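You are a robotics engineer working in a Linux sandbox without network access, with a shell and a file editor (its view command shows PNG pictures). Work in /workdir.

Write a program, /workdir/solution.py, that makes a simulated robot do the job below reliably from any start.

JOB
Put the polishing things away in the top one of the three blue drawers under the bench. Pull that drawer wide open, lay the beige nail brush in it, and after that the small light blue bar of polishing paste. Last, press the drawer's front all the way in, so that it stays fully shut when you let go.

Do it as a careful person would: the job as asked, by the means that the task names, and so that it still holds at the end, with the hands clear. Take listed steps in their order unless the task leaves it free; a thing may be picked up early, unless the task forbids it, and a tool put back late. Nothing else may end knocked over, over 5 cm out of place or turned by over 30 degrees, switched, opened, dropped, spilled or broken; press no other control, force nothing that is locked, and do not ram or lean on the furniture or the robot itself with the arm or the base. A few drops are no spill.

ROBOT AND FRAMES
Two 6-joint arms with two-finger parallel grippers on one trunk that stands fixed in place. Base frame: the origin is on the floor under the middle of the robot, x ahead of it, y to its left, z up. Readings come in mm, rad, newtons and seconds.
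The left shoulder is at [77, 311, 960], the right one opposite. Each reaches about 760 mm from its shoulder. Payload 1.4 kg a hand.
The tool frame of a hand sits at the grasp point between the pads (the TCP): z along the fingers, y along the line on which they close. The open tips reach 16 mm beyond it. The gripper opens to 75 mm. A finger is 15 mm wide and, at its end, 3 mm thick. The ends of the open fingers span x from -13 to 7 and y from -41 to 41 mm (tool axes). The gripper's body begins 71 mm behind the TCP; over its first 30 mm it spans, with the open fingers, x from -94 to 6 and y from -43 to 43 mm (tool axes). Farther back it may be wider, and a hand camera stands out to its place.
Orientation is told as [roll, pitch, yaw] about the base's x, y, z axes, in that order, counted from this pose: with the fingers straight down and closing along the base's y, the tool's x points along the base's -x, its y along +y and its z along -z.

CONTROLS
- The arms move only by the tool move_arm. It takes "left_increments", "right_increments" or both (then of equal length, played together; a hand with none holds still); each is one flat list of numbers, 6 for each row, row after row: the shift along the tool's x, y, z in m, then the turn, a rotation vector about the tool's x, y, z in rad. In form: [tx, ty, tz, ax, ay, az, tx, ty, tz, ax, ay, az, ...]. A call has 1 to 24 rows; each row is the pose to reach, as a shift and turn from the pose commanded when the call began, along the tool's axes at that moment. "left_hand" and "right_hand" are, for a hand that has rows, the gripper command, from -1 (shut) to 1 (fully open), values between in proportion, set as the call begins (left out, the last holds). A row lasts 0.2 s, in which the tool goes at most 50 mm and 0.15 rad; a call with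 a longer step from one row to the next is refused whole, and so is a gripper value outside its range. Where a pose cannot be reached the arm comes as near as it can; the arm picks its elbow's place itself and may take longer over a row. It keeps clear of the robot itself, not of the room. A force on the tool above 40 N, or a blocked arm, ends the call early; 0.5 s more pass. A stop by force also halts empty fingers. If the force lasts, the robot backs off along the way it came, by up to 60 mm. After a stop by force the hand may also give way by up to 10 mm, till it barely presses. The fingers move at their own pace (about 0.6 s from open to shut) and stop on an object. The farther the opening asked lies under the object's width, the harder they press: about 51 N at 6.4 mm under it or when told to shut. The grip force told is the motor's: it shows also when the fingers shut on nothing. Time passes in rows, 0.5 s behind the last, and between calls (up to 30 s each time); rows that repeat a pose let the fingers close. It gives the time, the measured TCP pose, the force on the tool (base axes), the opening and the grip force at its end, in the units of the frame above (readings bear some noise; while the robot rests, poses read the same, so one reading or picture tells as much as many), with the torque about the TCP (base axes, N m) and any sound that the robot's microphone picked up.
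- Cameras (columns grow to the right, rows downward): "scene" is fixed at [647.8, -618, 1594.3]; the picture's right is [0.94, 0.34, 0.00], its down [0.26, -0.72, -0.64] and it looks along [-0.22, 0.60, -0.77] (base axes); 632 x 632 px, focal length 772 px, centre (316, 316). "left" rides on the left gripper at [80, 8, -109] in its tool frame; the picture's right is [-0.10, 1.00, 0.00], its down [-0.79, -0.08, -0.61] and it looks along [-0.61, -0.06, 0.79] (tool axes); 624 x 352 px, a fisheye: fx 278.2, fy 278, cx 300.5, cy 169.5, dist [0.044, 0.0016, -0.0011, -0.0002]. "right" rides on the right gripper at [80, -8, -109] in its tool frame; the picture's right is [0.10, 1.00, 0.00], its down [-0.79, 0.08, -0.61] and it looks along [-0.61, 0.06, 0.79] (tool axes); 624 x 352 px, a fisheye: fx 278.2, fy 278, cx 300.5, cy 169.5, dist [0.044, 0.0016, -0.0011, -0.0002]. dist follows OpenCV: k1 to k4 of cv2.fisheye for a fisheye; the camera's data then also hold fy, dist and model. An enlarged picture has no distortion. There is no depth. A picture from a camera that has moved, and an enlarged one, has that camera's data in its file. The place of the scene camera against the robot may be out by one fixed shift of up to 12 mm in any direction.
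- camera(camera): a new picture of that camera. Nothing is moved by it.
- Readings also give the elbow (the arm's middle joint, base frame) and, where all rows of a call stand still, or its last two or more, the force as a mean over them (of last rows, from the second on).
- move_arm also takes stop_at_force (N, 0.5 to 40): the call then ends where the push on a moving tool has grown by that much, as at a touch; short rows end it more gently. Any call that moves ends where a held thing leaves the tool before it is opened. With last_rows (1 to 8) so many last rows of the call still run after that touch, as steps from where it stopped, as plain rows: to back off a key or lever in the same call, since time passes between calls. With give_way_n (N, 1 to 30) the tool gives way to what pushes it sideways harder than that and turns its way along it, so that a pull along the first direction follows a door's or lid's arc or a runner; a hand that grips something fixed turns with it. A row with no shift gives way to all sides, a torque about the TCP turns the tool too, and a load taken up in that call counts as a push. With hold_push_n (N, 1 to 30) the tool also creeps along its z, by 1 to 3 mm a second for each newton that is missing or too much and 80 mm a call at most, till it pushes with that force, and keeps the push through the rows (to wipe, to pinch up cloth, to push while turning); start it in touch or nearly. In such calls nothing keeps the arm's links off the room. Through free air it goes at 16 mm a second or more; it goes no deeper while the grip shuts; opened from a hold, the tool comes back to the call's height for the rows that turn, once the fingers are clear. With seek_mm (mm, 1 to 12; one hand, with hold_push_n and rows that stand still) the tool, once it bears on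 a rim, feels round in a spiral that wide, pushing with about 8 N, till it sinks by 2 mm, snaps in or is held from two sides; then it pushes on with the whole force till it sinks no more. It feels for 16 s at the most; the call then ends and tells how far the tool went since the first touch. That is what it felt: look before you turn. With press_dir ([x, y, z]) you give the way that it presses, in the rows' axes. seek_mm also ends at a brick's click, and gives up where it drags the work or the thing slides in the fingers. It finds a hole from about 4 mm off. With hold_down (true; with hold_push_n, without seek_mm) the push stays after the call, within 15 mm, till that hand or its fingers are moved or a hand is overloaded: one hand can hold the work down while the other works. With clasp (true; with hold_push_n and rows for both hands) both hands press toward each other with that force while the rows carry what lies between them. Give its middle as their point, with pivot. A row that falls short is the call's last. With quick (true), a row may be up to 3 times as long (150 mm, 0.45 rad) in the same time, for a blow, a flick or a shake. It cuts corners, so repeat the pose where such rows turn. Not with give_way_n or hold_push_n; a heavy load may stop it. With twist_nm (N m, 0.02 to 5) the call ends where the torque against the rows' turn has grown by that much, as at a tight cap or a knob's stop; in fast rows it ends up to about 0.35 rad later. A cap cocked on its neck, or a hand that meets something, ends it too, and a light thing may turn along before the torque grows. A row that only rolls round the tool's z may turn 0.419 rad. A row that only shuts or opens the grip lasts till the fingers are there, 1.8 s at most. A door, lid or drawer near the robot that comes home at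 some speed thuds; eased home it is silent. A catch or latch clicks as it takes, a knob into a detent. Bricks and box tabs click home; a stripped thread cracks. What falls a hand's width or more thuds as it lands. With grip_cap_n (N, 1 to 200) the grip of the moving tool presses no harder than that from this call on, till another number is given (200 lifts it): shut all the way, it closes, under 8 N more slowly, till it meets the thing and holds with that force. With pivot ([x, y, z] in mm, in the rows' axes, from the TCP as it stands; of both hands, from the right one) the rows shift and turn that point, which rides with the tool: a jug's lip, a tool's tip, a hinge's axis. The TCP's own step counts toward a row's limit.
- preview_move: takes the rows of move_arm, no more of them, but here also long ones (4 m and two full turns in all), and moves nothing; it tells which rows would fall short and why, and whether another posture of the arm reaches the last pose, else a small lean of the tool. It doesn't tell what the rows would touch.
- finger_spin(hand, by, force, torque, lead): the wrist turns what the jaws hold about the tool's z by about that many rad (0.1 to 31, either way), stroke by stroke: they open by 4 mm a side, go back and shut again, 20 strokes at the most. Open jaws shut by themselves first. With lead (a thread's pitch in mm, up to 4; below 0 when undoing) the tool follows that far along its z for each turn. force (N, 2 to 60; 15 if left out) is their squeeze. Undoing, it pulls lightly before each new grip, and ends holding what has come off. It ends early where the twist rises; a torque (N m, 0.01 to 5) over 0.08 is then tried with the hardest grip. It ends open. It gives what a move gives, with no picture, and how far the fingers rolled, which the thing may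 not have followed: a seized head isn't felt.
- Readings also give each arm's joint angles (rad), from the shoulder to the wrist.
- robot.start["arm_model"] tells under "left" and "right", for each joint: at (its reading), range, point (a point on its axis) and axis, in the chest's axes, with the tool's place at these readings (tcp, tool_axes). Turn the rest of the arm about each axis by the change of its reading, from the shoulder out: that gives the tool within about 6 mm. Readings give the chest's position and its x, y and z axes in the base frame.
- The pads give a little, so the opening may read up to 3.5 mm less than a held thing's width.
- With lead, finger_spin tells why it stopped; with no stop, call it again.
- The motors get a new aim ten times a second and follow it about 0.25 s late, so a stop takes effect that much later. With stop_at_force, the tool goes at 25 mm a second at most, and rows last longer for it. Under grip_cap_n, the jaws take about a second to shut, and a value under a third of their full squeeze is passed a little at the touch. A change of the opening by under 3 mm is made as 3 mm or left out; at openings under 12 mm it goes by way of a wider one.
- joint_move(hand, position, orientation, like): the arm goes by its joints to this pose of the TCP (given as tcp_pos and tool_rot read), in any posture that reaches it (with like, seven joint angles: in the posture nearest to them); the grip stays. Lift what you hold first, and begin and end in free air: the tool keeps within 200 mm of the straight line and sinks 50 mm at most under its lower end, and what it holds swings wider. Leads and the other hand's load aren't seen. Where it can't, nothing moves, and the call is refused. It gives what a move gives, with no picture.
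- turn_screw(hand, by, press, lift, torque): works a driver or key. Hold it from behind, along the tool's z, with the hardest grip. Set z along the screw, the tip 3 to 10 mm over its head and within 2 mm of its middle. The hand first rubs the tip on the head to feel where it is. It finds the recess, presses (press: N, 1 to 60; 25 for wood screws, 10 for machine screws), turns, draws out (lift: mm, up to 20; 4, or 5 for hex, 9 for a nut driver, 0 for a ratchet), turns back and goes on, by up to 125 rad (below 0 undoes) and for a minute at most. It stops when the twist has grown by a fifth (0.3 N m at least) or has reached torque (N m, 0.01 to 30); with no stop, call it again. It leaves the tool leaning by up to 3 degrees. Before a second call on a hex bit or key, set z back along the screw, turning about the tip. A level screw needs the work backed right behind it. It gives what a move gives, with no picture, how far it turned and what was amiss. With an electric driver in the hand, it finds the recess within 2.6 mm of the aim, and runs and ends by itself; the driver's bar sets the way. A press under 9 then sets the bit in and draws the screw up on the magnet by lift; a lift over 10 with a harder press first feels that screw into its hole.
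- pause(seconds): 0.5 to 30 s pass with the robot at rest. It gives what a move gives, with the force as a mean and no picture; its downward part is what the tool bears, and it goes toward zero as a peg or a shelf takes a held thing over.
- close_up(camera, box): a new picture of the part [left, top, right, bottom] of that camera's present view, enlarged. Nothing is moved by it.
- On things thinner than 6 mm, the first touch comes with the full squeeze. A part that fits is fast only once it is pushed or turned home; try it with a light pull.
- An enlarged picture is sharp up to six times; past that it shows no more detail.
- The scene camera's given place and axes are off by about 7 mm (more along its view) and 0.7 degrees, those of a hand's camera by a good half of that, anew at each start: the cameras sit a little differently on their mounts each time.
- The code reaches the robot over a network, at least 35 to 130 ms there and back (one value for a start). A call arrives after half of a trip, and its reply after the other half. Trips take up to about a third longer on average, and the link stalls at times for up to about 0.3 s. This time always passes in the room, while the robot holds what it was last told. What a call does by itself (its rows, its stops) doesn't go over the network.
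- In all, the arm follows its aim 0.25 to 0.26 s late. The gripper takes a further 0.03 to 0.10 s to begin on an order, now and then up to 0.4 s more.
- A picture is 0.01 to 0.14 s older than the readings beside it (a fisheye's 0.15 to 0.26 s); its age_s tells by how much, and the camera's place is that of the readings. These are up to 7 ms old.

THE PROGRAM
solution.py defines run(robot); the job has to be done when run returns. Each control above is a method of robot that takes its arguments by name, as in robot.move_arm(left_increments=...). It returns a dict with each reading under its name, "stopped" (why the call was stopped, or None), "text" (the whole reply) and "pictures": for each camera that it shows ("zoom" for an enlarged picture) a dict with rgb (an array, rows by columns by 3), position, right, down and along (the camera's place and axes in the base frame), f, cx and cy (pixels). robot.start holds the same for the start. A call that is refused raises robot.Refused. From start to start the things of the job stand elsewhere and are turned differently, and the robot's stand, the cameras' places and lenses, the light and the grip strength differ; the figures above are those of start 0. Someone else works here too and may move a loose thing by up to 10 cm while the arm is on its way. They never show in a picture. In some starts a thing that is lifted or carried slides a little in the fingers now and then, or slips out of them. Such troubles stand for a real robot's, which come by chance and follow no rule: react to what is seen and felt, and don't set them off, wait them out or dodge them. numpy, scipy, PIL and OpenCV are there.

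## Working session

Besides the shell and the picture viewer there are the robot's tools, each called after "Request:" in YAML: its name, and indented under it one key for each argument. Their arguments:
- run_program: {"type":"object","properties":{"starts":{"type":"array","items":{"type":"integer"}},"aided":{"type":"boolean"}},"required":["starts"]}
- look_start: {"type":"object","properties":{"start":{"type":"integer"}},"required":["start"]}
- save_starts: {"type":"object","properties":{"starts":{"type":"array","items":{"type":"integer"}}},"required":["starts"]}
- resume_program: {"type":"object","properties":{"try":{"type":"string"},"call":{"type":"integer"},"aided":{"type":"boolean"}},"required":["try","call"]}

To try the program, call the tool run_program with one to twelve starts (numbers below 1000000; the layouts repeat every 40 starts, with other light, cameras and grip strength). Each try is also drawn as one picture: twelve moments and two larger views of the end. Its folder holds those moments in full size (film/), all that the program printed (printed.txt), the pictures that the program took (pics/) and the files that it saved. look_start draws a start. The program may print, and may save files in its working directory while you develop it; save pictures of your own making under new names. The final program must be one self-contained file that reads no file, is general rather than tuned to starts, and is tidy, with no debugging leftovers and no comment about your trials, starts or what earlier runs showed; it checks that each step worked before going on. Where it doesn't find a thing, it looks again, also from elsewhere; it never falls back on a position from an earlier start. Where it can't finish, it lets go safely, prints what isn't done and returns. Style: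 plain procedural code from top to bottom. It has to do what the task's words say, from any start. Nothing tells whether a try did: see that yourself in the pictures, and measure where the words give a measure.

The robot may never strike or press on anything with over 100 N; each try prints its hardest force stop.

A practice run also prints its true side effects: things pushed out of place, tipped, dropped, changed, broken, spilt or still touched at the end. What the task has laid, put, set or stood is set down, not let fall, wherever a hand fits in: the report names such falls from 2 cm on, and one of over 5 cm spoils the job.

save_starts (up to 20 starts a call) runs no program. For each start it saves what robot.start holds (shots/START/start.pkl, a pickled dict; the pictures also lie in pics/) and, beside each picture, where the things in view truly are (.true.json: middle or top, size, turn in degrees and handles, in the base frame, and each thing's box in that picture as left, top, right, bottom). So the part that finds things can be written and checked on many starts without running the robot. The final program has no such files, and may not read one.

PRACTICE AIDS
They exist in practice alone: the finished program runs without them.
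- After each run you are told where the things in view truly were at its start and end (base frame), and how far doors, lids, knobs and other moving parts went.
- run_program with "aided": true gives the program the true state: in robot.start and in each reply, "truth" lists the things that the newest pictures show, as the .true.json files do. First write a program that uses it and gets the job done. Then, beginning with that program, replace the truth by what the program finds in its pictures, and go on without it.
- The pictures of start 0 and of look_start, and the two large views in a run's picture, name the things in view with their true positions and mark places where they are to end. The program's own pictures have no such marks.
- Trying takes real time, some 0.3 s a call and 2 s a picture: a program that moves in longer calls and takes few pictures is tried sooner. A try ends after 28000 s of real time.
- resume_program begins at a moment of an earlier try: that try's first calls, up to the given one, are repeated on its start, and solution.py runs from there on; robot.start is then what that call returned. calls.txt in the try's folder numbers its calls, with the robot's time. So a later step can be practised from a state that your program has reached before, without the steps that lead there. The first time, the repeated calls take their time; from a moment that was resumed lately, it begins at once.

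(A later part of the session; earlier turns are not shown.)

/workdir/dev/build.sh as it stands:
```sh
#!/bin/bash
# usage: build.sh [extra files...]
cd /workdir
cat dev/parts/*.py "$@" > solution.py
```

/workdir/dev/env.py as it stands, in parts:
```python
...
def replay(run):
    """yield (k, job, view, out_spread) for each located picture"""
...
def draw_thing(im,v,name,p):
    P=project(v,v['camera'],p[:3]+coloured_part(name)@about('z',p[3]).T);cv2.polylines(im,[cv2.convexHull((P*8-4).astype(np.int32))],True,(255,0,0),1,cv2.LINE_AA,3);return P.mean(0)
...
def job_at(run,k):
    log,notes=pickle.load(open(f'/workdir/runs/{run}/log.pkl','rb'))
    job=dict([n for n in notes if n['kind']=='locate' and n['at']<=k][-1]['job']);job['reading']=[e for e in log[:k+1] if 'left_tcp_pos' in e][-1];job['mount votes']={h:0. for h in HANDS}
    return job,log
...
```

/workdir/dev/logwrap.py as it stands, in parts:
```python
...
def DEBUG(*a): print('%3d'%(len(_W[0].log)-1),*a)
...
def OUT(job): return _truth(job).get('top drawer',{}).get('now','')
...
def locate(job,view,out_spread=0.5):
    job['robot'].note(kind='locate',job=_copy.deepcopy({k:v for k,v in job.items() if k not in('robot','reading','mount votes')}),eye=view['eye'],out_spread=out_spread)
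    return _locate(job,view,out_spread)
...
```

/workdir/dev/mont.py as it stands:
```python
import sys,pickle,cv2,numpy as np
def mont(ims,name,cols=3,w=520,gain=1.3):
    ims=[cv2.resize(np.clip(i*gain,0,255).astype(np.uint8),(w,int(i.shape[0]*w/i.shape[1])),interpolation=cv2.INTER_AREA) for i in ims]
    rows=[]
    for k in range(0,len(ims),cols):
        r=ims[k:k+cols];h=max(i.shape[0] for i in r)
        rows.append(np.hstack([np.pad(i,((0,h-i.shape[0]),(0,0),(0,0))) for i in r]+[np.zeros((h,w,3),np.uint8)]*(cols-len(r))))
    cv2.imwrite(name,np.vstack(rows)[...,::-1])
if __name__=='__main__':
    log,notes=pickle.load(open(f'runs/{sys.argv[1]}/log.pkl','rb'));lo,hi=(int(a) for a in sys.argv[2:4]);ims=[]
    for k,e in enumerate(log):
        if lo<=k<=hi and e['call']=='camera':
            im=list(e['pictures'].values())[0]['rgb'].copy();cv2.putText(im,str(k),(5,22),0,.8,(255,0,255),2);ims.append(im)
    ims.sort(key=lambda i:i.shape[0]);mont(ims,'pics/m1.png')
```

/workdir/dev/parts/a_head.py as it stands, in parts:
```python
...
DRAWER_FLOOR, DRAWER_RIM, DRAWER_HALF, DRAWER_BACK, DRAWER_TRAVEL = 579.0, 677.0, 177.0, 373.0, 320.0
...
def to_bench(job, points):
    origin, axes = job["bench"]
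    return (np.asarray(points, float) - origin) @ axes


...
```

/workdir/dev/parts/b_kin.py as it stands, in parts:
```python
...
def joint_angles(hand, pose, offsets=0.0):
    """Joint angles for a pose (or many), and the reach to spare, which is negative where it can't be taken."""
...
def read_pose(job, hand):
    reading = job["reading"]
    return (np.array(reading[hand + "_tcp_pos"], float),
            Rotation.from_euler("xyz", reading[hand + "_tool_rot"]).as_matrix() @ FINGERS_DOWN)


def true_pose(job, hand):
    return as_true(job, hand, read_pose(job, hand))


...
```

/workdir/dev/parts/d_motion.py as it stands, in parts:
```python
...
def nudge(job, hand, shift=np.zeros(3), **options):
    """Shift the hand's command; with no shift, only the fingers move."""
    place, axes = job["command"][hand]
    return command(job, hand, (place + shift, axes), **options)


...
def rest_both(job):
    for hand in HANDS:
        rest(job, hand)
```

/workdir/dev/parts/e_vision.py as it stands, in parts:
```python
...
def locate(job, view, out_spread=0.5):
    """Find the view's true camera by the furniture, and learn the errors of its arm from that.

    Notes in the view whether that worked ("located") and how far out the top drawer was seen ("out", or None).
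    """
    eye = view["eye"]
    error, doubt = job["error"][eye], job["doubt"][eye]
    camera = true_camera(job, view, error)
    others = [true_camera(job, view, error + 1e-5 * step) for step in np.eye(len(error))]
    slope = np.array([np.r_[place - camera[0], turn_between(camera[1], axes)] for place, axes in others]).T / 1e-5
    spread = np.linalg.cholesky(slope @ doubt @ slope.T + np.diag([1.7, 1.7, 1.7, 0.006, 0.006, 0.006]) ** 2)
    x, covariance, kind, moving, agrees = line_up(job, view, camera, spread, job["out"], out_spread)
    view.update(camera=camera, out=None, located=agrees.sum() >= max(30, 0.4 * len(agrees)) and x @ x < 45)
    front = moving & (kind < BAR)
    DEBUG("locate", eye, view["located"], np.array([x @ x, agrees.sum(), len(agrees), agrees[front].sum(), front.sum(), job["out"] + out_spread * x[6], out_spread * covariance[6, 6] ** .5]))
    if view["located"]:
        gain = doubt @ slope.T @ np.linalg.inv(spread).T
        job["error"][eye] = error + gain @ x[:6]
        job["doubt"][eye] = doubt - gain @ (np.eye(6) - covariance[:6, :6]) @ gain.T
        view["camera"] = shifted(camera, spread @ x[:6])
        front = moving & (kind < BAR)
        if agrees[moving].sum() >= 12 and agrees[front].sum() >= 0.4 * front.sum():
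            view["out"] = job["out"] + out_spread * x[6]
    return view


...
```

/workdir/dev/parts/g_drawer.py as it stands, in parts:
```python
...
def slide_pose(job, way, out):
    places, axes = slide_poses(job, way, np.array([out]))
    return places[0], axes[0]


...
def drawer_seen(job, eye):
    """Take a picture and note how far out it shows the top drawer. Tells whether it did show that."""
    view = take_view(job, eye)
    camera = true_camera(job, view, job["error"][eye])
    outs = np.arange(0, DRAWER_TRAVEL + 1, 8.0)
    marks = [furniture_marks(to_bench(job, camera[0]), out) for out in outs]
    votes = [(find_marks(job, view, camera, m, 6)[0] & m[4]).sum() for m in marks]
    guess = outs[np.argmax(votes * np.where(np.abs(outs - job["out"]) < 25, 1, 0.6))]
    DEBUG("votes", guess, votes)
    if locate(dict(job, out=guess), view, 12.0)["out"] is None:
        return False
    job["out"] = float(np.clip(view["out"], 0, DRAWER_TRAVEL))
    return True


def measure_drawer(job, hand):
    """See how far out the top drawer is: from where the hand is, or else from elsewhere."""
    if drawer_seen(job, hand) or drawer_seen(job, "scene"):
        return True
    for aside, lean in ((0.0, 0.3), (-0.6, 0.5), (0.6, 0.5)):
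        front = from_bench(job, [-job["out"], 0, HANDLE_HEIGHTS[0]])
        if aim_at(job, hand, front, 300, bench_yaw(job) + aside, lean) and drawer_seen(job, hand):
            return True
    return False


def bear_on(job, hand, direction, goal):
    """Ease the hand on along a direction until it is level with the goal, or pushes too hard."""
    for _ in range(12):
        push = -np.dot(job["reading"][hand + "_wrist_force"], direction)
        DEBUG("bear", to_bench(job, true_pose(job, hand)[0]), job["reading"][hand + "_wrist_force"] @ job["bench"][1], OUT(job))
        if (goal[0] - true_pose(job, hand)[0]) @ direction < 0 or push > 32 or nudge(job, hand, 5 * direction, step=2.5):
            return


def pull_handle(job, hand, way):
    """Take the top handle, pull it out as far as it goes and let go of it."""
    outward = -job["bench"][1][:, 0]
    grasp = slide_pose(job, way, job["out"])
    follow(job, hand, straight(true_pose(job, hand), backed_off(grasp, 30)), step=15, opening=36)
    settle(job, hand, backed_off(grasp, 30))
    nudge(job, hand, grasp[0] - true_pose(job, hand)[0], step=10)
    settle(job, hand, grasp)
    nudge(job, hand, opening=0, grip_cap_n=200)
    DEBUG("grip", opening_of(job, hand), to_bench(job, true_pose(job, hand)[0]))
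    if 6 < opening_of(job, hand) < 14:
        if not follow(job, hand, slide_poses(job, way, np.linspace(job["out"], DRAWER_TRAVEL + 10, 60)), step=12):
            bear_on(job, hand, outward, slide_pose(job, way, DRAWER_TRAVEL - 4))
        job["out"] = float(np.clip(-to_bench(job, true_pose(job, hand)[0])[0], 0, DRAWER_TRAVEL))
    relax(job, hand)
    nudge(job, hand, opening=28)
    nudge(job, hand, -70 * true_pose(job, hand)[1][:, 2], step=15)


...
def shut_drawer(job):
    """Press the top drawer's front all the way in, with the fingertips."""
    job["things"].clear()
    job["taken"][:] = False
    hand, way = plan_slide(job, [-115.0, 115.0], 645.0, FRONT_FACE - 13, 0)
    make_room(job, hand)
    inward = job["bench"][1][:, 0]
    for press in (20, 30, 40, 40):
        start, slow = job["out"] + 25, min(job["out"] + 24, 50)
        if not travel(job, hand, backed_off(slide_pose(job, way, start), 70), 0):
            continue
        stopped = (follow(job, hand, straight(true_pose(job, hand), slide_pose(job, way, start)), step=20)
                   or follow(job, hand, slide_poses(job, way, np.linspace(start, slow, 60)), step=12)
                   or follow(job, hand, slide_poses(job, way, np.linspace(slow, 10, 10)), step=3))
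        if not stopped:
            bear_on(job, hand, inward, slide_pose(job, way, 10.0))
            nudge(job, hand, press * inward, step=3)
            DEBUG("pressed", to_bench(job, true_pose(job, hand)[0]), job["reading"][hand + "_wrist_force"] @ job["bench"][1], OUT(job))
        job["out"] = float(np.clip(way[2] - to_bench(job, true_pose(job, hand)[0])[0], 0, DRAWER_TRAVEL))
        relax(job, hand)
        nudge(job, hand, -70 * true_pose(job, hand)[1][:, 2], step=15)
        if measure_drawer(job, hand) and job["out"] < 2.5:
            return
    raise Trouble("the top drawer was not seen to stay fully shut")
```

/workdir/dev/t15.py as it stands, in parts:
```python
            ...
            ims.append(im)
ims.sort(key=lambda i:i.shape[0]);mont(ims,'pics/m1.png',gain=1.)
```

```bash
cd /workdir; python3 - <<'E'
p='dev/parts/g_drawer.py';s=open(p).read()
i=s.index('def bear_on');j=s.index('def pull_handle')
s=s[:i]+'''def bear_on(job, hand, direction, goal, force):
    """Ease the hand on along a direction until it is level with the goal, or meets this force."""
    for _ in range(16):
        there = (goal[0] - true_pose(job, hand)[0]) @ direction < 0
        DEBUG("bear", to_bench(job, true_pose(job, hand)[0]), job["reading"][hand + "_wrist_force"] @ job["bench"][1], OUT(job))
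        if there or np.linalg.norm(job["reading"][hand + "_wrist_force"]) > force or nudge(job, hand, 4 * direction, step=2):
            return


'''+s[j:]
s=s.replace("slide_pose(job, way, DRAWER_TRAVEL - 4))","slide_pose(job, way, DRAWER_TRAVEL - 4), 33)")
s=s.replace('''            bear_on(job, hand, inward, slide_pose(job, way, 10.0))
            nudge(job, hand, press * inward, step=3)
''','''            bear_on(job, hand, inward, slide_pose(job, way, 10.0), 33)
            bear_on(job, hand, inward, slide_pose(job, way, -25.0), press)
''')
s=s.replace("for press in (20, 30, 40, 40):","for press in (20, 28, 36, 36):")
s=s.replace('''    for aside, lean in ((0.0, 0.3), (-0.6, 0.5), (0.6, 0.5)):''','''    for aside, lean in ((0.0, 0.3), (-0.6, 0.5), (0.6, 0.5), (0.0, 0.7)):''')
s=s.replace('''    if drawer_seen(job, hand) or drawer_seen(job, "scene"):
        return True
''','''    if job["out"] > 30 and drawer_seen(job, hand):
        return True
''')
s=s.replace('''            return True
    return False


def bear_on''','''            return True
    rest_both(job)
    return drawer_seen(job, "scene")


def bear_on''')
open(p,'w').write(s)
p='dev/parts/e_vision.py';s=open(p).read()
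s=s.replace('''        if agrees[moving].sum() >= 12 and agrees[front].sum() >= 0.4 * front.sum():
''','''        sharp = out_spread * np.sqrt(covariance[6, 6]) < 1.5 + job["out"] / 50
        if sharp and agrees[moving].sum() >= 12 and agrees[front].sum() >= 0.4 * front.sum():
''')
open(p,'w').write(s)
E
dev/build.sh dev/logwrap.py; for s in 3 4 5 6 8 11 12 15 16 17 18; do echo "== $s"; awk '/slide/{n++} n==2' runs/011_start$s/debug.txt | grep -E "bear|grip |votes|plan|still|laid|after|NO WAY|way F" -A0 | grep -v '^--' | sed -e 's/votes \([0-9.]*\).*/votes \1/' | cut -c1-170; done
```

```text
== 3
 22 grip 9.6 [  1.9   0.3 649.3]
 24 bear [-323.1   -1.1  646.9] [ 8.   1.3 -0.5] 320.0
 28 votes 320.0
 29 votes 312.0
 36 plan right cost 0.6 lean 60 skew -8 along 0 slack 12 at [ 25. 115. 783.] 45 true [ 24.7 113.8 797. ] rel [ 60.7  -3.1 -70.3] yaw-tool 10 tilt 0 z [780.0, 814.0]
 38 still 0.81 [6.1 0.7 1.6] [-1.]
 58 laid 35.8 [ 1.  -1.7 -0.8] [-3.7, -3.0, 4.2] true [-190.2  -55.9  596. ] rel [-5.8  2.8 -2. ] yaw-tool 0 tilt 1 z [579.0, 614.0]
 61 after true [-189.5  -56.6  596. ] rel [ 23.5   6.4 -60. ] yaw-tool -0 tilt 0 z [579.0, 613.0]
 62 still 0.79 [ 2.9 -3.2 -1.8] [1.4]
 65 plan left cost 2.9 lean 44 skew -0 along 0 slack 19 at [100. 335. 781.] 23 true [ 99.  336.6 789. ] rel [ 37.2  -8.1 -75.8] yaw-tool 2 tilt 0 z [780.0, 798.0]
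 67 still 0.92 [ 1.4 -0.4  0.2] [-1.]
 86 laid 24.8 [ 0.8 -3.6  1.3] [-0.4, 0.0, 6.2] true [-38.2  96.2 588. ] rel [-1.9  3.4 -6.7] yaw-tool -1 tilt 1 z [579.0, 598.0]
 89 after true [-38.2  96.2 588. ] rel [ 26.2  -2.4 -62.2] yaw-tool -1 tilt 0 z [579.0, 597.0]
 90 still 1.0 [ 5.2 -6.7 -0.9] [-0.4]
== 4
 24 grip 9.6 [ -0.2  -0.6 647.6]
 26 bear [-325.9   -2.9  646.2] [ 4.7 -1.2 -3.2] 320.0
 30 votes 320.0
 31 votes 312.0
 37 plan right cost 0.2 lean 52 skew 0 along 0 slack 13 at [ 34.  43. 781.] -36 true [ 28.3  45.3 797. ] rel [ 61.1 -10.9 -69.2] yaw-tool -1 tilt 0 z [780.0, 814.0]
 39 still 0.84 [-7.6 -7.1 -1.9] [-0.6]
 53 laid 35.6 [ 0.8  1.1 -1.4] [-4.5, -2.2, 4.9] true [-59.4 -45.3 596. ] rel [-1.3  1.7 -2.5] yaw-tool -1 tilt 0 z [579.0, 614.0]
 56 after true [-59.4 -45.3 596. ] rel [ 29.9  -1.5 -58.3] yaw-tool -1 tilt 0 z [579.0, 613.0]
 57 still 1.0 [ 7.2 -0.   1.1] [-0.1]
 60 plan right cost 4.4 lean 60 skew -32 along -17 slack 10 at [113. 211. 784.] 41 true [101.8 213.5 789. ] rel [ 53.3  -8.8 -57.7] yaw-tool 30 tilt 0 z [780.0, 798.0]
 62 still 0.86 [-2.4 -9.2 -2.6] [-3.1]
 83 laid 24.8 [ 5.5 -3.9  2.7] [1.0, -1.6, 6.7] true [-160.5  -57.3  588. ] rel [10.6  2.6 -6.9] yaw-tool -0 tilt 0 z [579.0, 597.0]
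 86 after true [-160.5  -57.3  588. ] rel [ 40.4   8.2 -65.1] yaw-tool -0 tilt 0 z [579.0, 597.0]
 87 still 1.0 [ 5.2 -5.   0.3] [-1.1]
== 5
 22 grip 9.8 [  1.7  -0.9 648.9]
 24 bear [-316.    -2.7  650.1] [ 4.7  0.2 -4.8] 312.3
 25 bear [-321.3   -2.7  650. ] [ 3.5  0.7 -4.7] 317.4
 29 votes 320.0
 35 plan right cost 5.1 lean 80 skew -16 along -30 slack 11 at [ 52.  47. 782.] 64 true [ 47.  39. 797.] rel [ 71.6  -4.3 -67.6] yaw-tool 18 tilt 0 z [780.0, 814.0]
 37 still 0.88 [ 4.3 -0.   3.8] [2.]
 55 laid 35.8 [6.7 1.  5. ] [-3.7, -2.4, 8.8] true [-59. -72. 596.] rel [25.  -2.3 -4.2] yaw-tool 0 tilt 0 z [579.0, 613.0]
 58 after true [-60. -72. 596.] rel [ 45.5   3.  -64.3] yaw-tool 1 tilt 0 z [579.0, 613.0]
 59 still 1.0 [5.7 0.4 0.6] [-0.4]
 62 plan left cost 5.1 lean 72 skew -0 along -6 slack 19 at [ 82. 204. 779.] 162 true [ 82. 202. 789.] rel [ 65.1 -13.9 -68.4] yaw-tool -3 tilt 0 z [780.0, 798.0]
 64 still 0.79 [ 1.5 -2.1  0.1] [0.8]
 82 laid 24.8 [ 3.1 -3.3  3.2] [-5.1, 2.6, 8.2] true [-188.  -29.  589.] rel [-4.1  3.4 -6.4] yaw-tool 0 tilt 1 z [579.0, 599.0]
 85 after true [-188.  -29.  588.] rel [ 23.6   8.9 -61.2] yaw-tool 0 tilt 0 z [579.0, 597.0]
 86 still 0.97 [ 4.9 -4.1 -2.1] [-0.8]
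== 6
 23 grip 9.8 [  2.6  -0.4 649.4]
 25 bear [-322.3   -2.9  647. ] [8.  1.9 0.3] 320.0
 29 votes 320.0
 30 votes 320.0
 32 votes 320.0
 38 plan left cost 7.8 lean 44 skew 0 along 0 slack 14 at [150. 175. 780.] -43 true [145.7 181.  797. ] rel [ 50.    4.6 -79.5] yaw-tool -0 tilt 0 z [780.0, 814.0]
 40 still 0.28 [5.5 6.  0.3] [17.3]
 42 plan left cost 7.8 lean 44 skew 0 along 0 slack 13 at [226. 129. 784.] -42 true [221.3 135.1 797. ] rel [132.8  25.8 -67. ] yaw-tool 1 tilt 0 z [780.0, 814.0]
 44 still 0.82 [0.2 1.5 1.5] [0.8]
 60 laid 35.9 [ 0.  -1.5 -0.9] [0.0, -2.7, -0.2] true [-35.4 120.2 597. ] rel [-2.4  1.7 -2.9] yaw-tool -0 tilt 2 z [579.0, 616.0]
 63 after true [-36.8 120.2 596. ] rel [ 24.4  -2.1 -61.7] yaw-tool -0 tilt 0 z [579.0, 613.0]
 64 still 0.98 [-0.7 -2.6  1.1] [0.9]
 68 plan right cost 4.5 lean 68 skew 8 along -22 slack 18 at [122.  88. 783.] -14 true [116.   89.1 789. ] rel [ 63.3   2.8 -67. ] yaw-tool -10 tilt 0 z [780.0, 798.0]
 70 still 0.94 [ 0.7 -1.8  1.3] [-0.2]
 91 laid 24.8 [ 7.2 -3.5  4.3] [-3.6, -0.7, 6.9] true [-70. -70. 589.] rel [12.5  0.7 -7.5] yaw-tool -1 tilt 0 z [580.0, 598.0]
 94 after true [-70. -70. 588.] rel [ 48.1   3.2 -62.6] yaw-tool -1 tilt 0 z [579.0, 597.0]
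 95 still 0.99 [ 9.1 -5.9 -2.2] [-0.3]
== 8
 23 grip 9.8 [  1.6  -0.4 650.3]
 25 bear [-324.2   -3.4  646.9] [ 9.3  1.6 -2.6] 320.0
 29 votes 224.0
 30 votes 320.0
 36 plan right cost 0.0 lean 48 skew 0 along 0 slack 13 at [ 25.  73. 780.] -6 true [ 23.3  74.2 797. ] rel [ 58.5  -3.5 -74.7] yaw-tool 0 tilt 0 z [780.0, 814.0]
 38 still 0.85 [-2.   1.8  1.6] [0.8]
 53 laid 35.8 [ 0.7 -0.2 -0.2] [-0.1, 0.2, 0.5] true [-62.2 -59.4 598. ] rel [-4.3  0.8 -2.2] yaw-tool 0 tilt 2 z [579.0, 617.0]
 56 after true [-61.5 -58.7 596. ] rel [ 28.5  -1.4 -59.3] yaw-tool 1 tilt 0 z [579.0, 613.0]
 57 still 1.0 [ 6.2 -2.6  0.3] [0.4]
 61 plan left cost 5.2 lean 40 skew 0 along 0 slack 19 at [101. 258. 780.] 60 true [ 97.6 261.6 789. ] rel [ 57.   -0.8 -74.7] yaw-tool -68 tilt 0 z [780.0, 798.0]
 63 still 0.83 [-5.3  4.8  1.1] [2.3]
 80 laid 24.9 [ 0.4 -2.6  0.6] [-5.1, 2.7, 6.6] true [-51.6  92.6 588. ] rel [-5.  -2.1 -6.3] yaw-tool 0 tilt 0 z [579.0, 597.0]
 83 after true [-52.3  94.8 588. ] rel [ 19.3  -6.  -64.2] yaw-tool -1 tilt 0 z [579.0, 597.0]
 84 still 1.0 [-1.3 -3.2 -0.9] [0.2]
== 11
 22 grip 9.9 [  0.9  -1.2 648.4]
 24 bear [-306.9   -0.6  651.6] [ 5.1  0.5 -1.7] 302.3
 25 bear [-312.6   -0.8  651.8] [ 4.8  0.7 -2.9] 308.2
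 26 bear [-317.5   -0.8  651.6] [ 4.2  0.9 -2.6] 313.1
 30 votes 320.0
 36 plan left cost 2.9 lean 76 skew -8 along -15 slack 11 at [105.  78. 782.] 3 true [ 98.  83. 797.] rel [ 59.7   1.8 -69.6] yaw-tool 17 tilt 0 z [780.0, 814.0]
 38 still 0.72 [-2.8 -0.8  1.1] [-7.2]
 59 laid 36.1 [ 3.5 -5.5  3.8] [-4.3, 2.1, 9.1] true [-195.  -58.  596.] rel [ 7.7  2.1 -3.8] yaw-tool -1 tilt 0 z [579.0, 613.0]
 62 after true [-195.  -58.  596.] rel [ 36.    9.2 -59.3] yaw-tool -1 tilt 0 z [579.0, 613.0]
 63 still 0.93 [ 4.7 -9.4  0.1] [0.2]
 65 plan left cost 2.8 lean 44 skew 0 along 0 slack 19 at [ 62. 299. 783.] -4 true [ 66. 298. 789.] rel [ 55.1   8.7 -72.6] yaw-tool -0 tilt 0 z [780.0, 798.0]
 67 still 0.83 [-3.5  2.4 -2.3] [0.2]
 88 laid 25.1 [ 4.9 -4.1  3.8] [1.0, -0.9, 4.6] true [-109.  -59.  588.] rel [-1.7  5.4 -9.1] yaw-tool -0 tilt 0 z [579.0, 597.0]
 91 after true [-108.  -59.  588.] rel [ 37.9   7.4 -60.4] yaw-tool -0 tilt 0 z [579.0, 597.0]
 92 still 0.77 [ 6.7 -4.9  2.3] [-1.6]
== 12
 22 grip 9.6 [  2.3   0.5 647.8]
 24 bear [-315.2    5.   644.3] [ 4.1  2.2 -0.6] 312.1
 25 bear [-320.1    5.4  644.2] [ 6.8  4.3 -3. ] 317.0
 29 votes 320.0
 35 plan left cost 5.7 lean 68 skew 24 along -23 slack 7 at [ 78.  96. 782.] 120 true [ 78. 105. 797.] rel [ 63.8  -3.  -68.9] yaw-tool -25 tilt 0 z [780.0, 814.0]
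 37 still 0.8 [1.5 4.4 3.6] [1.2]
 58 laid 35.9 [ 6.3 -1.9  5.6] [-1.0, 1.6, 6.1] true [-18. 121. 596.] rel [25.1  2.2 -7.1] yaw-tool -1 tilt 0 z [579.0, 613.0]
 61 after true [-19. 122. 596.] rel [ 59.9  -3.  -56.4] yaw-tool -1 tilt 0 z [579.0, 613.0]
 62 still 0.98 [ 7.5 -0.7 -0.3] [-0.9]
 65 plan left cost 0.5 lean 56 skew 0 along -6 slack 19 at [ 89. 254. 778.] -4 true [ 87. 257. 789.] rel [ 58.9   5.  -59.2] yaw-tool 2 tilt 0 z [780.0, 798.0]
 67 still 0.6 [-3.6  1.6 -0.8] [-0.3]
 89 laid 24.7 [ 3.2 -4.7  2.8] [3.1, -1.6, 1.7] true [-176.  -51.  589.] rel [-7.   6.1 -6. ] yaw-tool -0 tilt 2 z [579.0, 599.0]
 92 after true [-177.  -52.  588.] rel [ 23.9   9.3 -63. ] yaw-tool -1 tilt 0 z [579.0, 597.0]
 93 still 0.99 [ 4.  -0.6 -2.4] [0.2]
== 15
 22 grip 9.4 [  0.8   0.6 649.9]
 24 bear [-314.8   -0.8  645.2] [4.8 1.5 0.5] 310.0
 25 bear [-320.7   -1.1  645. ] [ 4.6  1.6 -0.3] 316.0
 29 votes 312.0
 30 votes 304.0
 36 plan right cost 0.3 lean 48 skew 0 along 0 slack 14 at [ 76.  12. 783.] 23 true [ 73.   8. 797.] rel [ 55.5  -8.  -76.8] yaw-tool 0 tilt 0 z [780.0, 814.0]
 38 still 0.59 [-1.1 -4.7 -5.3] [1.6]
 51 laid 35.9 [ 0.4 -0.3 -0.6] [-1.6, 0.4, 2.0] true [-55. -72. 599.] rel [-3.7  0.3 -0.8] yaw-tool -1 tilt 2 z [580.0, 617.0]
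 54 after true [-54. -72. 596.] rel [ 26.5   2.8 -62.4] yaw-tool -1 tilt 0 z [579.0, 613.0]
 55 still 1.0 [ 1.4 -0.5 -0.6] [-0.3]
 58 plan left cost 3.8 lean 52 skew -16 along -17 slack 16 at [130. 155. 783.] 16 true [125. 154. 789.] rel [ 54.7  -4.5 -71.7] yaw-tool 17 tilt 0 z [780.0, 798.0]
 60 still 0.92 [-3.9  4.  -0.3] [-0.1]
 70 plan left cost 2.6 lean 52 skew -16 along -17 slack 16 at [124. 158. 781.] 16 true [125. 154. 789.] rel [ 57.3   3.2 -68.3] yaw-tool 15 tilt 0 z [780.0, 798.0]
 72 still 0.84 [-3.6  5.3 -4.3] [0.4]
 96 laid 24.7 [ 3.5 -4.7  3.2] [-1.3, 0.7, 7.4] true [-164.  -70.  588.] rel [11.4  5.8 -9.8] yaw-tool -1 tilt 1 z [579.0, 597.0]
 99 after true [-164.  -70.  588.] rel [ 41.9   9.  -66.6] yaw-tool -0 tilt 0 z [579.0, 597.0]
100 still 1.0 [ 6.4 -6.3  1. ] [-0.1]
== 16
 23 grip 9.1 [  1.6   1.  648. ]
 25 bear [-322.5   -1.6  649.7] [ 9.8 -3.   0.5] 320.0
 29 votes 320.0
 35 plan right cost 0.3 lean 52 skew 8 along 0 slack 13 at [155.  95. 787.] 169 true [151.3  89.1 797. ] rel [ 55.7  11.9 -76.6] yaw-tool 0 tilt 0 z [780.0, 814.0]
 37 still 0.68 [ -1.6 -13.    1.1] [-1.1]
 47 plan right cost 0.2 lean 52 skew 8 along 0 slack 13 at [159.  86. 787.] 168 true [151.3  89.1 797. ] rel [ 60.3  -4.2 -62. ] yaw-tool -1 tilt 0 z [780.0, 814.0]
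 49 still 0.43 [-1.5 -7.1 -3.9] [18.8]
 51 plan right cost 0.4 lean 52 skew 8 along -8 slack 13 at [162.  91. 788.] 167 true [151.3  89.1 797. ] rel [ 57.6  -4.3 -60.3] yaw-tool -7 tilt 0 z [780.0, 814.0]
 53 still 0.44 [ -1.2 -10.1   0.1] [17.4]
 67 laid 35.8 [0.5 1.1 0.7] [0.3, -1.6, 1.8] true [-60.1 -70.  601. ] rel [-3.   0.9  0.4] yaw-tool -0 tilt 4 z [581.0, 621.0]
 70 after true [-60.8 -70.7 596. ] rel [ 25.5   2.9 -65. ] yaw-tool 7 tilt 0 z [579.0, 613.0]
 71 still 1.0 [-6.2  0.1  0.2] [6.8]
 73 plan right cost 2.9 lean 72 skew -0 along -11 slack 19 at [ 83. 343. 787.] 205 true [ 71.4 347.2 789. ] rel [ 73.   13.3 -72.7] yaw-tool 0 tilt 0 z [780.0, 798.0]
 75 still 0.79 [-8.1  3.5  4.7] [2.]
 95 laid 24.9 [ 2.1 -3.6  3.7] [-1.8, -0.6, 19.4] true [-153.4  -64.3  588. ] rel [ 1.   5.3 -8.2] yaw-tool -0 tilt 1 z [579.0, 598.0]
 98 after true [-154.9  -64.3  588. ] rel [ 22.7   5.7 -68.3] yaw-tool 0 tilt 0 z [579.0, 597.0]
 99 still 1.0 [ 0.8 -4.1  1.1] [0.9]
== 17
 22 grip 9.7 [  0.8  -1.4 650.2]
 24 bear [-325.6   -2.2  647.4] [4.1 1.8 0.6] 319.7
 28 votes 320.0
 35 plan left cost 0.0 lean 32 skew -0 along 0 slack 14 at [103.  33. 778.] 107 true [108.2  36.1 797. ] rel [ 43.4   1.  -84.9] yaw-tool -2 tilt 0 z [780.0, 814.0]
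 37 still 0.79 [ 1.7  2.7 -1. ] [1.4]
 49 plan left cost 0.0 lean 32 skew 0 along 0 slack 13 at [190.  81. 776.] 110 true [191.6  77.1 797. ] rel [ 22.8 105.6 -73.3] yaw-tool 3 tilt 0 z [780.0, 814.0]
 51 still 0.84 [5. 1. 1.] [0.3]
 72 laid 35.9 [-0.2 -1.3 -1.9] [-1.2, 1.8, 2.6] true [-198.7  -62.9  597. ] rel [-0.4  7.7 -2.8] yaw-tool -0 tilt 1 z [579.0, 615.0]
 75 after true [-198.7  -62.9  596. ] rel [ 26.6  10.  -64.2] yaw-tool -1 tilt 0 z [579.0, 613.0]
 76 still 0.89 [ 0.7 -8.1 -0.6] [-0.2]
 79 plan left cost 0.4 lean 40 skew 0 along 0 slack 19 at [141. 170. 783.] 39 true [139.3 164.8 789. ] rel [ 34.2   3.4 -74.8] yaw-tool 9 tilt 0 z [780.0, 798.0]
 81 still 0.83 [-0.2  3.5 -2.1] [0.]
102 laid 24.8 [-0.3 -3.2  1.4] [-0.1, 0.2, 3.4] true [-119.5  -71.4  588. ] rel [-1.9  4.3 -7.1] yaw-tool -1 tilt 1 z [579.0, 597.0]
105 after true [-119.5  -71.4  588. ] rel [ 26.9  -2.1 -62.6] yaw-tool -0 tilt 0 z [579.0, 597.0]
106 still 0.99 [-1.2 -5.4  0.2] [0.6]
== 18
 23 grip 9.7 [  1.3  -0.3 648.8]
 25 bear [-315.6    3.2  644.1] [ 4.6  1.  -0.7] 310.7
 26 bear [-319.6    3.3  644.4] [ 5.6  0.  -0.4] 314.5
 30 votes 320.0
 36 plan right cost 5.5 lean 52 skew -24 along -23 slack 7 at [ 98.  32. 783.] 70 true [ 93.  29. 797.] rel [ 62.8  -3.4 -71.4] yaw-tool 23 tilt 0 z [780.0, 814.0]
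 38 still 0.8 [-1.9  0.8 -2.8] [0.1]
 52 laid 35.9 [ 1.1  0.7 -1. ] [-3.6, -2.4, 6.9] true [-41. -57. 596.] rel [17.3  2.3 -3. ] yaw-tool 1 tilt 1 z [579.0, 614.0]
 55 after true [-41. -57. 596.] rel [ 46.8   3.1 -63.3] yaw-tool 1 tilt 0 z [579.0, 613.0]
 56 still 1.0 [1.6 1.6 0.1] [1.3]
 60 plan left cost 0.0 lean 32 skew 0 along 0 slack 19 at [ 51. 281. 780.] -3 true [ 53. 281. 789.] rel [ 34.6 -13.2 -90.7] yaw-tool -5 tilt 0 z [780.0, 798.0]
 62 still 0.92 [-2.5 -0.3  1.1] [-0.4]
 83 laid 24.9 [ 2.2 -2.9  2.8] [4.5, -0.7, 7.1] true [-182.  -56.  588.] rel [-8.8  6.4 -9. ] yaw-tool -0 tilt 0 z [579.0, 597.0]
 86 after true [-183.  -56.  588.] rel [ 14.   13.1 -64.3] yaw-tool -0 tilt 0 z [579.0, 597.0]
 87 still 1.0 [ 3.9 -4.  -0.3] [0.1]
```

```bash
cd /workdir; awk '$1>=56 && $1<=80' runs/011_start15/debug.txt | grep -vE "places|locate" | cut -c1-190; echo; awk '$1>=33 && $1<=72' runs/011_start16/debug.txt | grep -vE "places" | cut -c1-190; echo;  awk '$1>=35 && $1<=50' runs/011_start17/debug.txt | grep -vE "places|locate" | cut -c1-190
```

```text
 58 find left bar  780.0 [100.   46.5  40.4] [129.6 155.2 783.4] [16.]
 58 plan left cost 3.8 lean 52 skew -16 along -17 slack 16 at [130. 155. 783.] 16 true [125. 154. 789.] rel [ 54.7  -4.5 -71.7] yaw-tool 17 tilt 0 z [780.0, 798.0]
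 60 still 0.92 [-3.9  4.  -0.3] [-0.1]
 65 gripped 74.9 0.0 true [125. 154. 789.] rel [  8.4   1.  -36.6] yaw-tool 15 tilt 0 z [780.0, 798.0]
 65 lifted 74.9 true [125. 154. 789.] rel [  8.4   1.  -36.6] yaw-tool 15 tilt 0 z [780.0, 798.0]
 70 find left bar  780.0 [100.   43.3  40.3] [124.2 157.9 780.8] [15.8]
 70 plan left cost 2.6 lean 52 skew -16 along -17 slack 16 at [124. 158. 781.] 16 true [125. 154. 789.] rel [ 57.3   3.2 -68.3] yaw-tool 15 tilt 0 z [780.0, 798.0]
 72 still 0.84 [-3.6  5.3 -4.3] [0.4]

 33 locate scene True [  5.7 150.  237.   53.   76.  313.    1.2]
 33 find scene nail 579.0 [25.  25.  23.7] [-194.2 -123.4  579. ] [182.4]
 33 find scene nail 780.0 [100.   56.8  44.5] [147.8  70.5 779.7] [168.6]
 33 find scene bar  579.0 [53.7 51.5 49.3] [-265.1  150.4  579.1] [113.]
 33 find scene bar  780.0 [99.9 53.  53. ] [ 71.7 320.9 779.5] [207.3]
 35 locate right False [  0.    0.    0.    0.    0.  320.    3.7]
 35 find right nail 780.0 [94.3 40.4 35.2] [154.7  94.9 786.5] [169.5]
 35 plan right cost 0.3 lean 52 skew 8 along 0 slack 13 at [155.  95. 787.] 169 true [151.3  89.1 797. ] rel [ 55.7  11.9 -76.6] yaw-tool 0 tilt 0 z [780.0, 814.0]
 37 locate right False [  0.    0.    0.    0.    0.  320.    3.7]
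 37 still 0.68 [ -1.6 -13.    1.1] [-1.1]
 42 gripped 74.8 0.1 true [151.3  89.1 797. ] rel [ -6.7   1.9 -35.6] yaw-tool -9 tilt 0 z [780.0, 814.0]
 42 lifted 74.8 true [151.3  89.1 797. ] rel [ -6.7   1.9 -35.6] yaw-tool -9 tilt 0 z [780.0, 814.0]
 47 locate right False [  0.    0.    0.    0.    0.  320.    3.7]
 47 find right nail 780.0 [97.3 51.  47.9] [159.1  86.  787.3] [168.1]
 47 plan right cost 0.2 lean 52 skew 8 along 0 slack 13 at [159.  86. 787.] 168 true [151.3  89.1 797. ] rel [ 60.3  -4.2 -62. ] yaw-tool -1 tilt 0 z [780.0, 814.0]
 49 locate right False [  0.    0.    0.    0.    0.  320.    3.7]
 49 still 0.43 [-1.5 -7.1 -3.9] [18.8]
 51 locate right False [  0.    0.    0.    0.    0.  320.    3.7]
 51 find right nail 780.0 [87.5 46.2 38.5] [162.5  90.8 787.5] [167.1]
 51 plan right cost 0.4 lean 52 skew 8 along -8 slack 13 at [162.  91. 788.] 167 true [151.3  89.1 797. ] rel [ 57.6  -4.3 -60.3] yaw-tool -7 tilt 0 z [780.0, 814.0]
 53 locate right False [  0.    0.    0.    0.    0.  320.    3.7]
 53 still 0.44 [ -1.2 -10.1   0.1] [17.4]
 57 down [ 0.1 -0.3 -0.4] [-1.3, 0.3, 1.6]
 59 gripped 35.7 16.2 true [152.   96.9 797. ] rel [-3.8  4.2 -5.7] yaw-tool 1 tilt 0 z [780.0, 814.0]
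 60 lifted 35.7 true [148.5  96.2 835. ] rel [-3.   6.3 -7.8] yaw-tool 1 tilt 2 z [817.0, 854.0]
 60 way True
 64 over 35.7 true [-57.3 -68.6 618. ] rel [-3.7  3.   0.5] yaw-tool 0 tilt 3 z [598.0, 638.0]
 66 touch 35.8 6.3 true [-61.5 -70.  604. ] rel [-4.1  2.9  0.5] yaw-tool 0 tilt 4 z [584.0, 624.0]
 67 laid 35.8 [0.5 1.1 0.7] [0.3, -1.6, 1.8] true [-60.1 -70.  601. ] rel [-3.   0.9  0.4] yaw-tool -0 tilt 4 z [581.0, 621.0]
 70 after true [-60.8 -70.7 596. ] rel [ 25.5   2.9 -65. ] yaw-tool 7 tilt 0 z [579.0, 613.0]
 71 locate right False [  0.2  18.   23.    0.    1.  320.    3.7]
 71 still 1.0 [-6.2  0.1  0.2] [6.8]

 35 find left nail 579.0 [34.1 28.9 23.7] [-131.1 -115.9  579.3] [91.7]
 35 find left nail 780.0 [95.6 55.2 39.4] [103.   32.8 777.9] [106.8]
 35 plan left cost 0.0 lean 32 skew -0 along 0 slack 14 at [103.  33. 778.] 107 true [108.2  36.1 797. ] rel [ 43.4   1.  -84.9] yaw-tool -2 tilt 0 z [780.0, 814.0]
 37 still 0.79 [ 1.7  2.7 -1. ] [1.4]
 42 down [0.6 0.1 0.4] [-1.9, 0.0, 1.8]
 44 gripped 0.0 0.1 true [191.6  77.1 797. ] rel [-13.8  96.3   2.6] yaw-tool 4 tilt 0 z [780.0, 814.0]
 44 lifted 0.0 true [191.6  77.1 797. ] rel [-13.8  96.3   2.6] yaw-tool 4 tilt 0 z [780.0, 814.0]
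 49 find left nail 579.0 [29.7 29.  22.3] [-127.5 -110.5  579.3] [92.7]
 49 find left nail 780.0 [92.7 54.6 49. ] [190.   81.4 776.1] [110.1]
 49 plan left cost 0.0 lean 32 skew 0 along 0 slack 13 at [190.  81. 776.] 110 true [191.6  77.1 797. ] rel [ 22.8 105.6 -73.3] yaw-tool 3 tilt 0 z [780.0, 814.0]
```

```bash
cd /workdir; cat > dev/t19.py <<'E'
exec(open('/workdir/dev/env.py').read())
run,hand,lo,hi=sys.argv[1],sys.argv[2],int(sys.argv[3]),int(sys.argv[4])
job,log=job_at(run,lo)
for k in range(lo,hi+1):
    e=log[k]
    if 'left_tcp_pos' not in e: print(k,e['call']);continue
    job['reading']=e;inc=e['args'].get(hand+'_increments')
    P=read_pose(job,hand)
    print(k,'rows',len(inc)//6 if inc else None,'last(base)',(P[1]@np.array(inc[-6:-3])*1000).round(1) if inc else '',to_bench(job,true_pose(job,hand)[0]).round(1),'F',np.array(e[hand+'_wrist_force']),'w',e[hand+'_gripper_width'],'spare %.0f'%joint_angles(hand,P)[1],{a:b for a,b in e['args'].items() if 'incr' not in a},e['stopped'] or '')
E
python3 dev/t19.py 011_start15 left 59 80;python3 dev/t19.py 011_start16 right 36 46
```

```text
59 rows 2 last(base) [42.3 -7.2  7.8] [111.8 147.5 865. ] F [ 5.  -3.1  0. ] w 74.9 spare 4 {'left_hand': 1.0} 
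60 camera
61 rows 3 last(base) [ -3.7   3.4 -28. ] [106.6 152.  822.8] F [12.6 -4.5 -1.1] w 74.9 spare 11 {} 
62 rows 1 last(base) [3.  1.5 8.1] [108.1 154.1 826.8] F [13.7 -4.  -4.1] w 74.9 spare 11 {} 
63 rows 1 last(base) [ 1.8 -0.3  4.9] [109.7 154.4 830.3] F [-4.   0.5 -2.4] w 74.9 spare 11 {} 
64 rows 1 last(base) [ 0.5 -0.5  2.1] [110.8 154.1 833.3] F [-1.4 -0.9 -2.4] w 74.9 spare 11 {} 
65 rows 5 last(base) [ -0.2  -0.4 -32.4] [116.6 153.  825.6] F [ 7.9 -4.2  0.1] w 74.9 spare 13 {} 
66 rows 1 last(base) [ 1.7 -1.3 10.1] [115.7 152.8 824.4] F [ 6.5 -2.2 -1.6] w 74.9 spare 13 {} 
67 rows 1 last(base) [0. 0. 0.] [115.6 152.8 824.1] F [ 0.6  0.1 -1.4] w 74.9 spare 13 {'left_hand': 1.0} 
68 rows 5 last(base) [-4.6  0.5 55.3] [111.1 153.2 881.8] F [-13.2   4.7  -1.2] w 74.9 spare 5 {} 
69 rows 2 last(base) [-45.8  -0.6 -23.6] [ 67.7 151.  857.3] F [12.6 -4.6 -0.2] w 74.9 spare 36 {'left_hand': 1.0} 
70 camera
71 rows 2 last(base) [43.4  2.8 -0.5] [108.3 153.4 860. ] F [-15.8   5.7  -1.2] w 74.9 spare 8 {'left_hand': 1.0} 
72 camera
73 rows 4 last(base) [ -3.4   4.6 -30. ] [100.7 157.7 814.6] F [ 7.9 -3.1 -0.2] w 74.9 spare 15 {} 
74 rows 1 last(base) [ 3.6 -0.   9.4] [103.5 157.3 822.5] F [-9.7  2.7 -1.3] w 74.9 spare 14 {} 
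75 rows 1 last(base) [1.3 0.3 3. ] [108.8 156.2 835.8] F [13.7 -6.1 -1.3] w 74.9 spare 13 {} 
76 rows 1 last(base) [-3.   1.2 -7.6] [104.7 157.6 823.7] F [ 0.  -1.5 -1.2] w 74.9 spare 15 {} 
77 rows 1 last(base) [0.3 0.  2.1] [104.7 157.6 824.2] F [ 0.5 -0.9 -1.5] w 74.9 spare 15 {} 
78 rows 5 last(base) [  0.6   0.  -29.9] [107.9 156.8 810.7] F [-8.1  2.3  1.5] w 74.9 spare 17 {} 
79 rows 1 last(base) [ -2.1   0.7 -12. ] [106.3 157.4 800.7] F [-13.    4.    2.6] w 74.9 spare 18 {} 
80 rows 1 last(base) [-0.8  0.1 -5.2] [107.6 156.8 801.7] F [-2.   0.2  2.5] w 74.9 spare 18 {} 
36 rows 2 last(base) [ 51.  -30.9   2.6] [152.7  94.9 871.6] F [-9.4  3.   0.1] w 74.8 spare 11 {'right_hand': 1.0} 
37 camera
38 rows 3 last(base) [ -8.9  -6.2 -27.2] [151.7  84.8 834.4] F [ 6.9 -2.  -0.4] w 74.8 spare 20 {} 
39 rows 1 last(base) [ 1.  -1.1  4.5] [152.5  84.2 834.7] F [ 5.2 -0.6 -2.1] w 74.8 spare 20 {} 
40 rows 1 last(base) [ 0.9 -0.4  4.2] [153.1  84.6 836.1] F [ 2.1  0.5 -0.9] w 74.8 spare 21 {} 
41 rows 1 last(base) [ 0.3 -0.2  3.1] [153.5  84.7 839.5] F [10.9 -3.1 -1.7] w 74.8 spare 21 {} 
42 rows 5 last(base) [  0.4  -0.1 -31.5] [158.   87.  832.6] F [0.5 0.9 3. ] w 74.8 spare 24 {} 
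43 rows 1 last(base) [ 2.8  0.  12. ] [156.5  86.6 830.3] F [ 6.3 -1.4 -0.7] w 74.8 spare 25 {} 
44 rows 1 last(base) [0. 0. 0.] [156.4  86.6 830. ] F [ 2.2 -0.4 -1. ] w 74.8 spare 25 {'right_hand': 1.0} 
45 rows 5 last(base) [-2.   1.  55.8] [151.9  84.3 876.2] F [ 6.8 -2.5 -2.3] w 74.8 spare 14 {} 
46 rows 2 last(base) [-20.7  58.7 -15. ] [ 92.6 103.7 859. ] F [ 2.4 -0.6 -0.9] w 74.8 spare 41 {'right_hand': 1.0} 
```

```bash
cd /workdir; cat > dev/t20.py <<'E'
exec(open('/workdir/dev/env.py').read())
run=sys.argv[1];ks=[int(a) for a in sys.argv[2:]]
ims=[]
for k,job,v,osp in replay(run):
    if k in ks:
        locate(job,v,osp);im=v['rgb'].copy()
        for n,p in job['things'].items(): draw_thing(im,v,n,p)
        ims.append(cv2.resize(im,(624,352)) if im.shape[0]!=352 else im)
while len(ims)%2: ims.append(0*ims[0])
cv2.imwrite('pics/m1.png',np.vstack([np.hstack(ims[i:i+2]) for i in range(0,len(ims),2)])[...,::-1])
E
python3 dev/t20.py 011_start16 35 37 47 49 51 53
```

```text
(no output)
```

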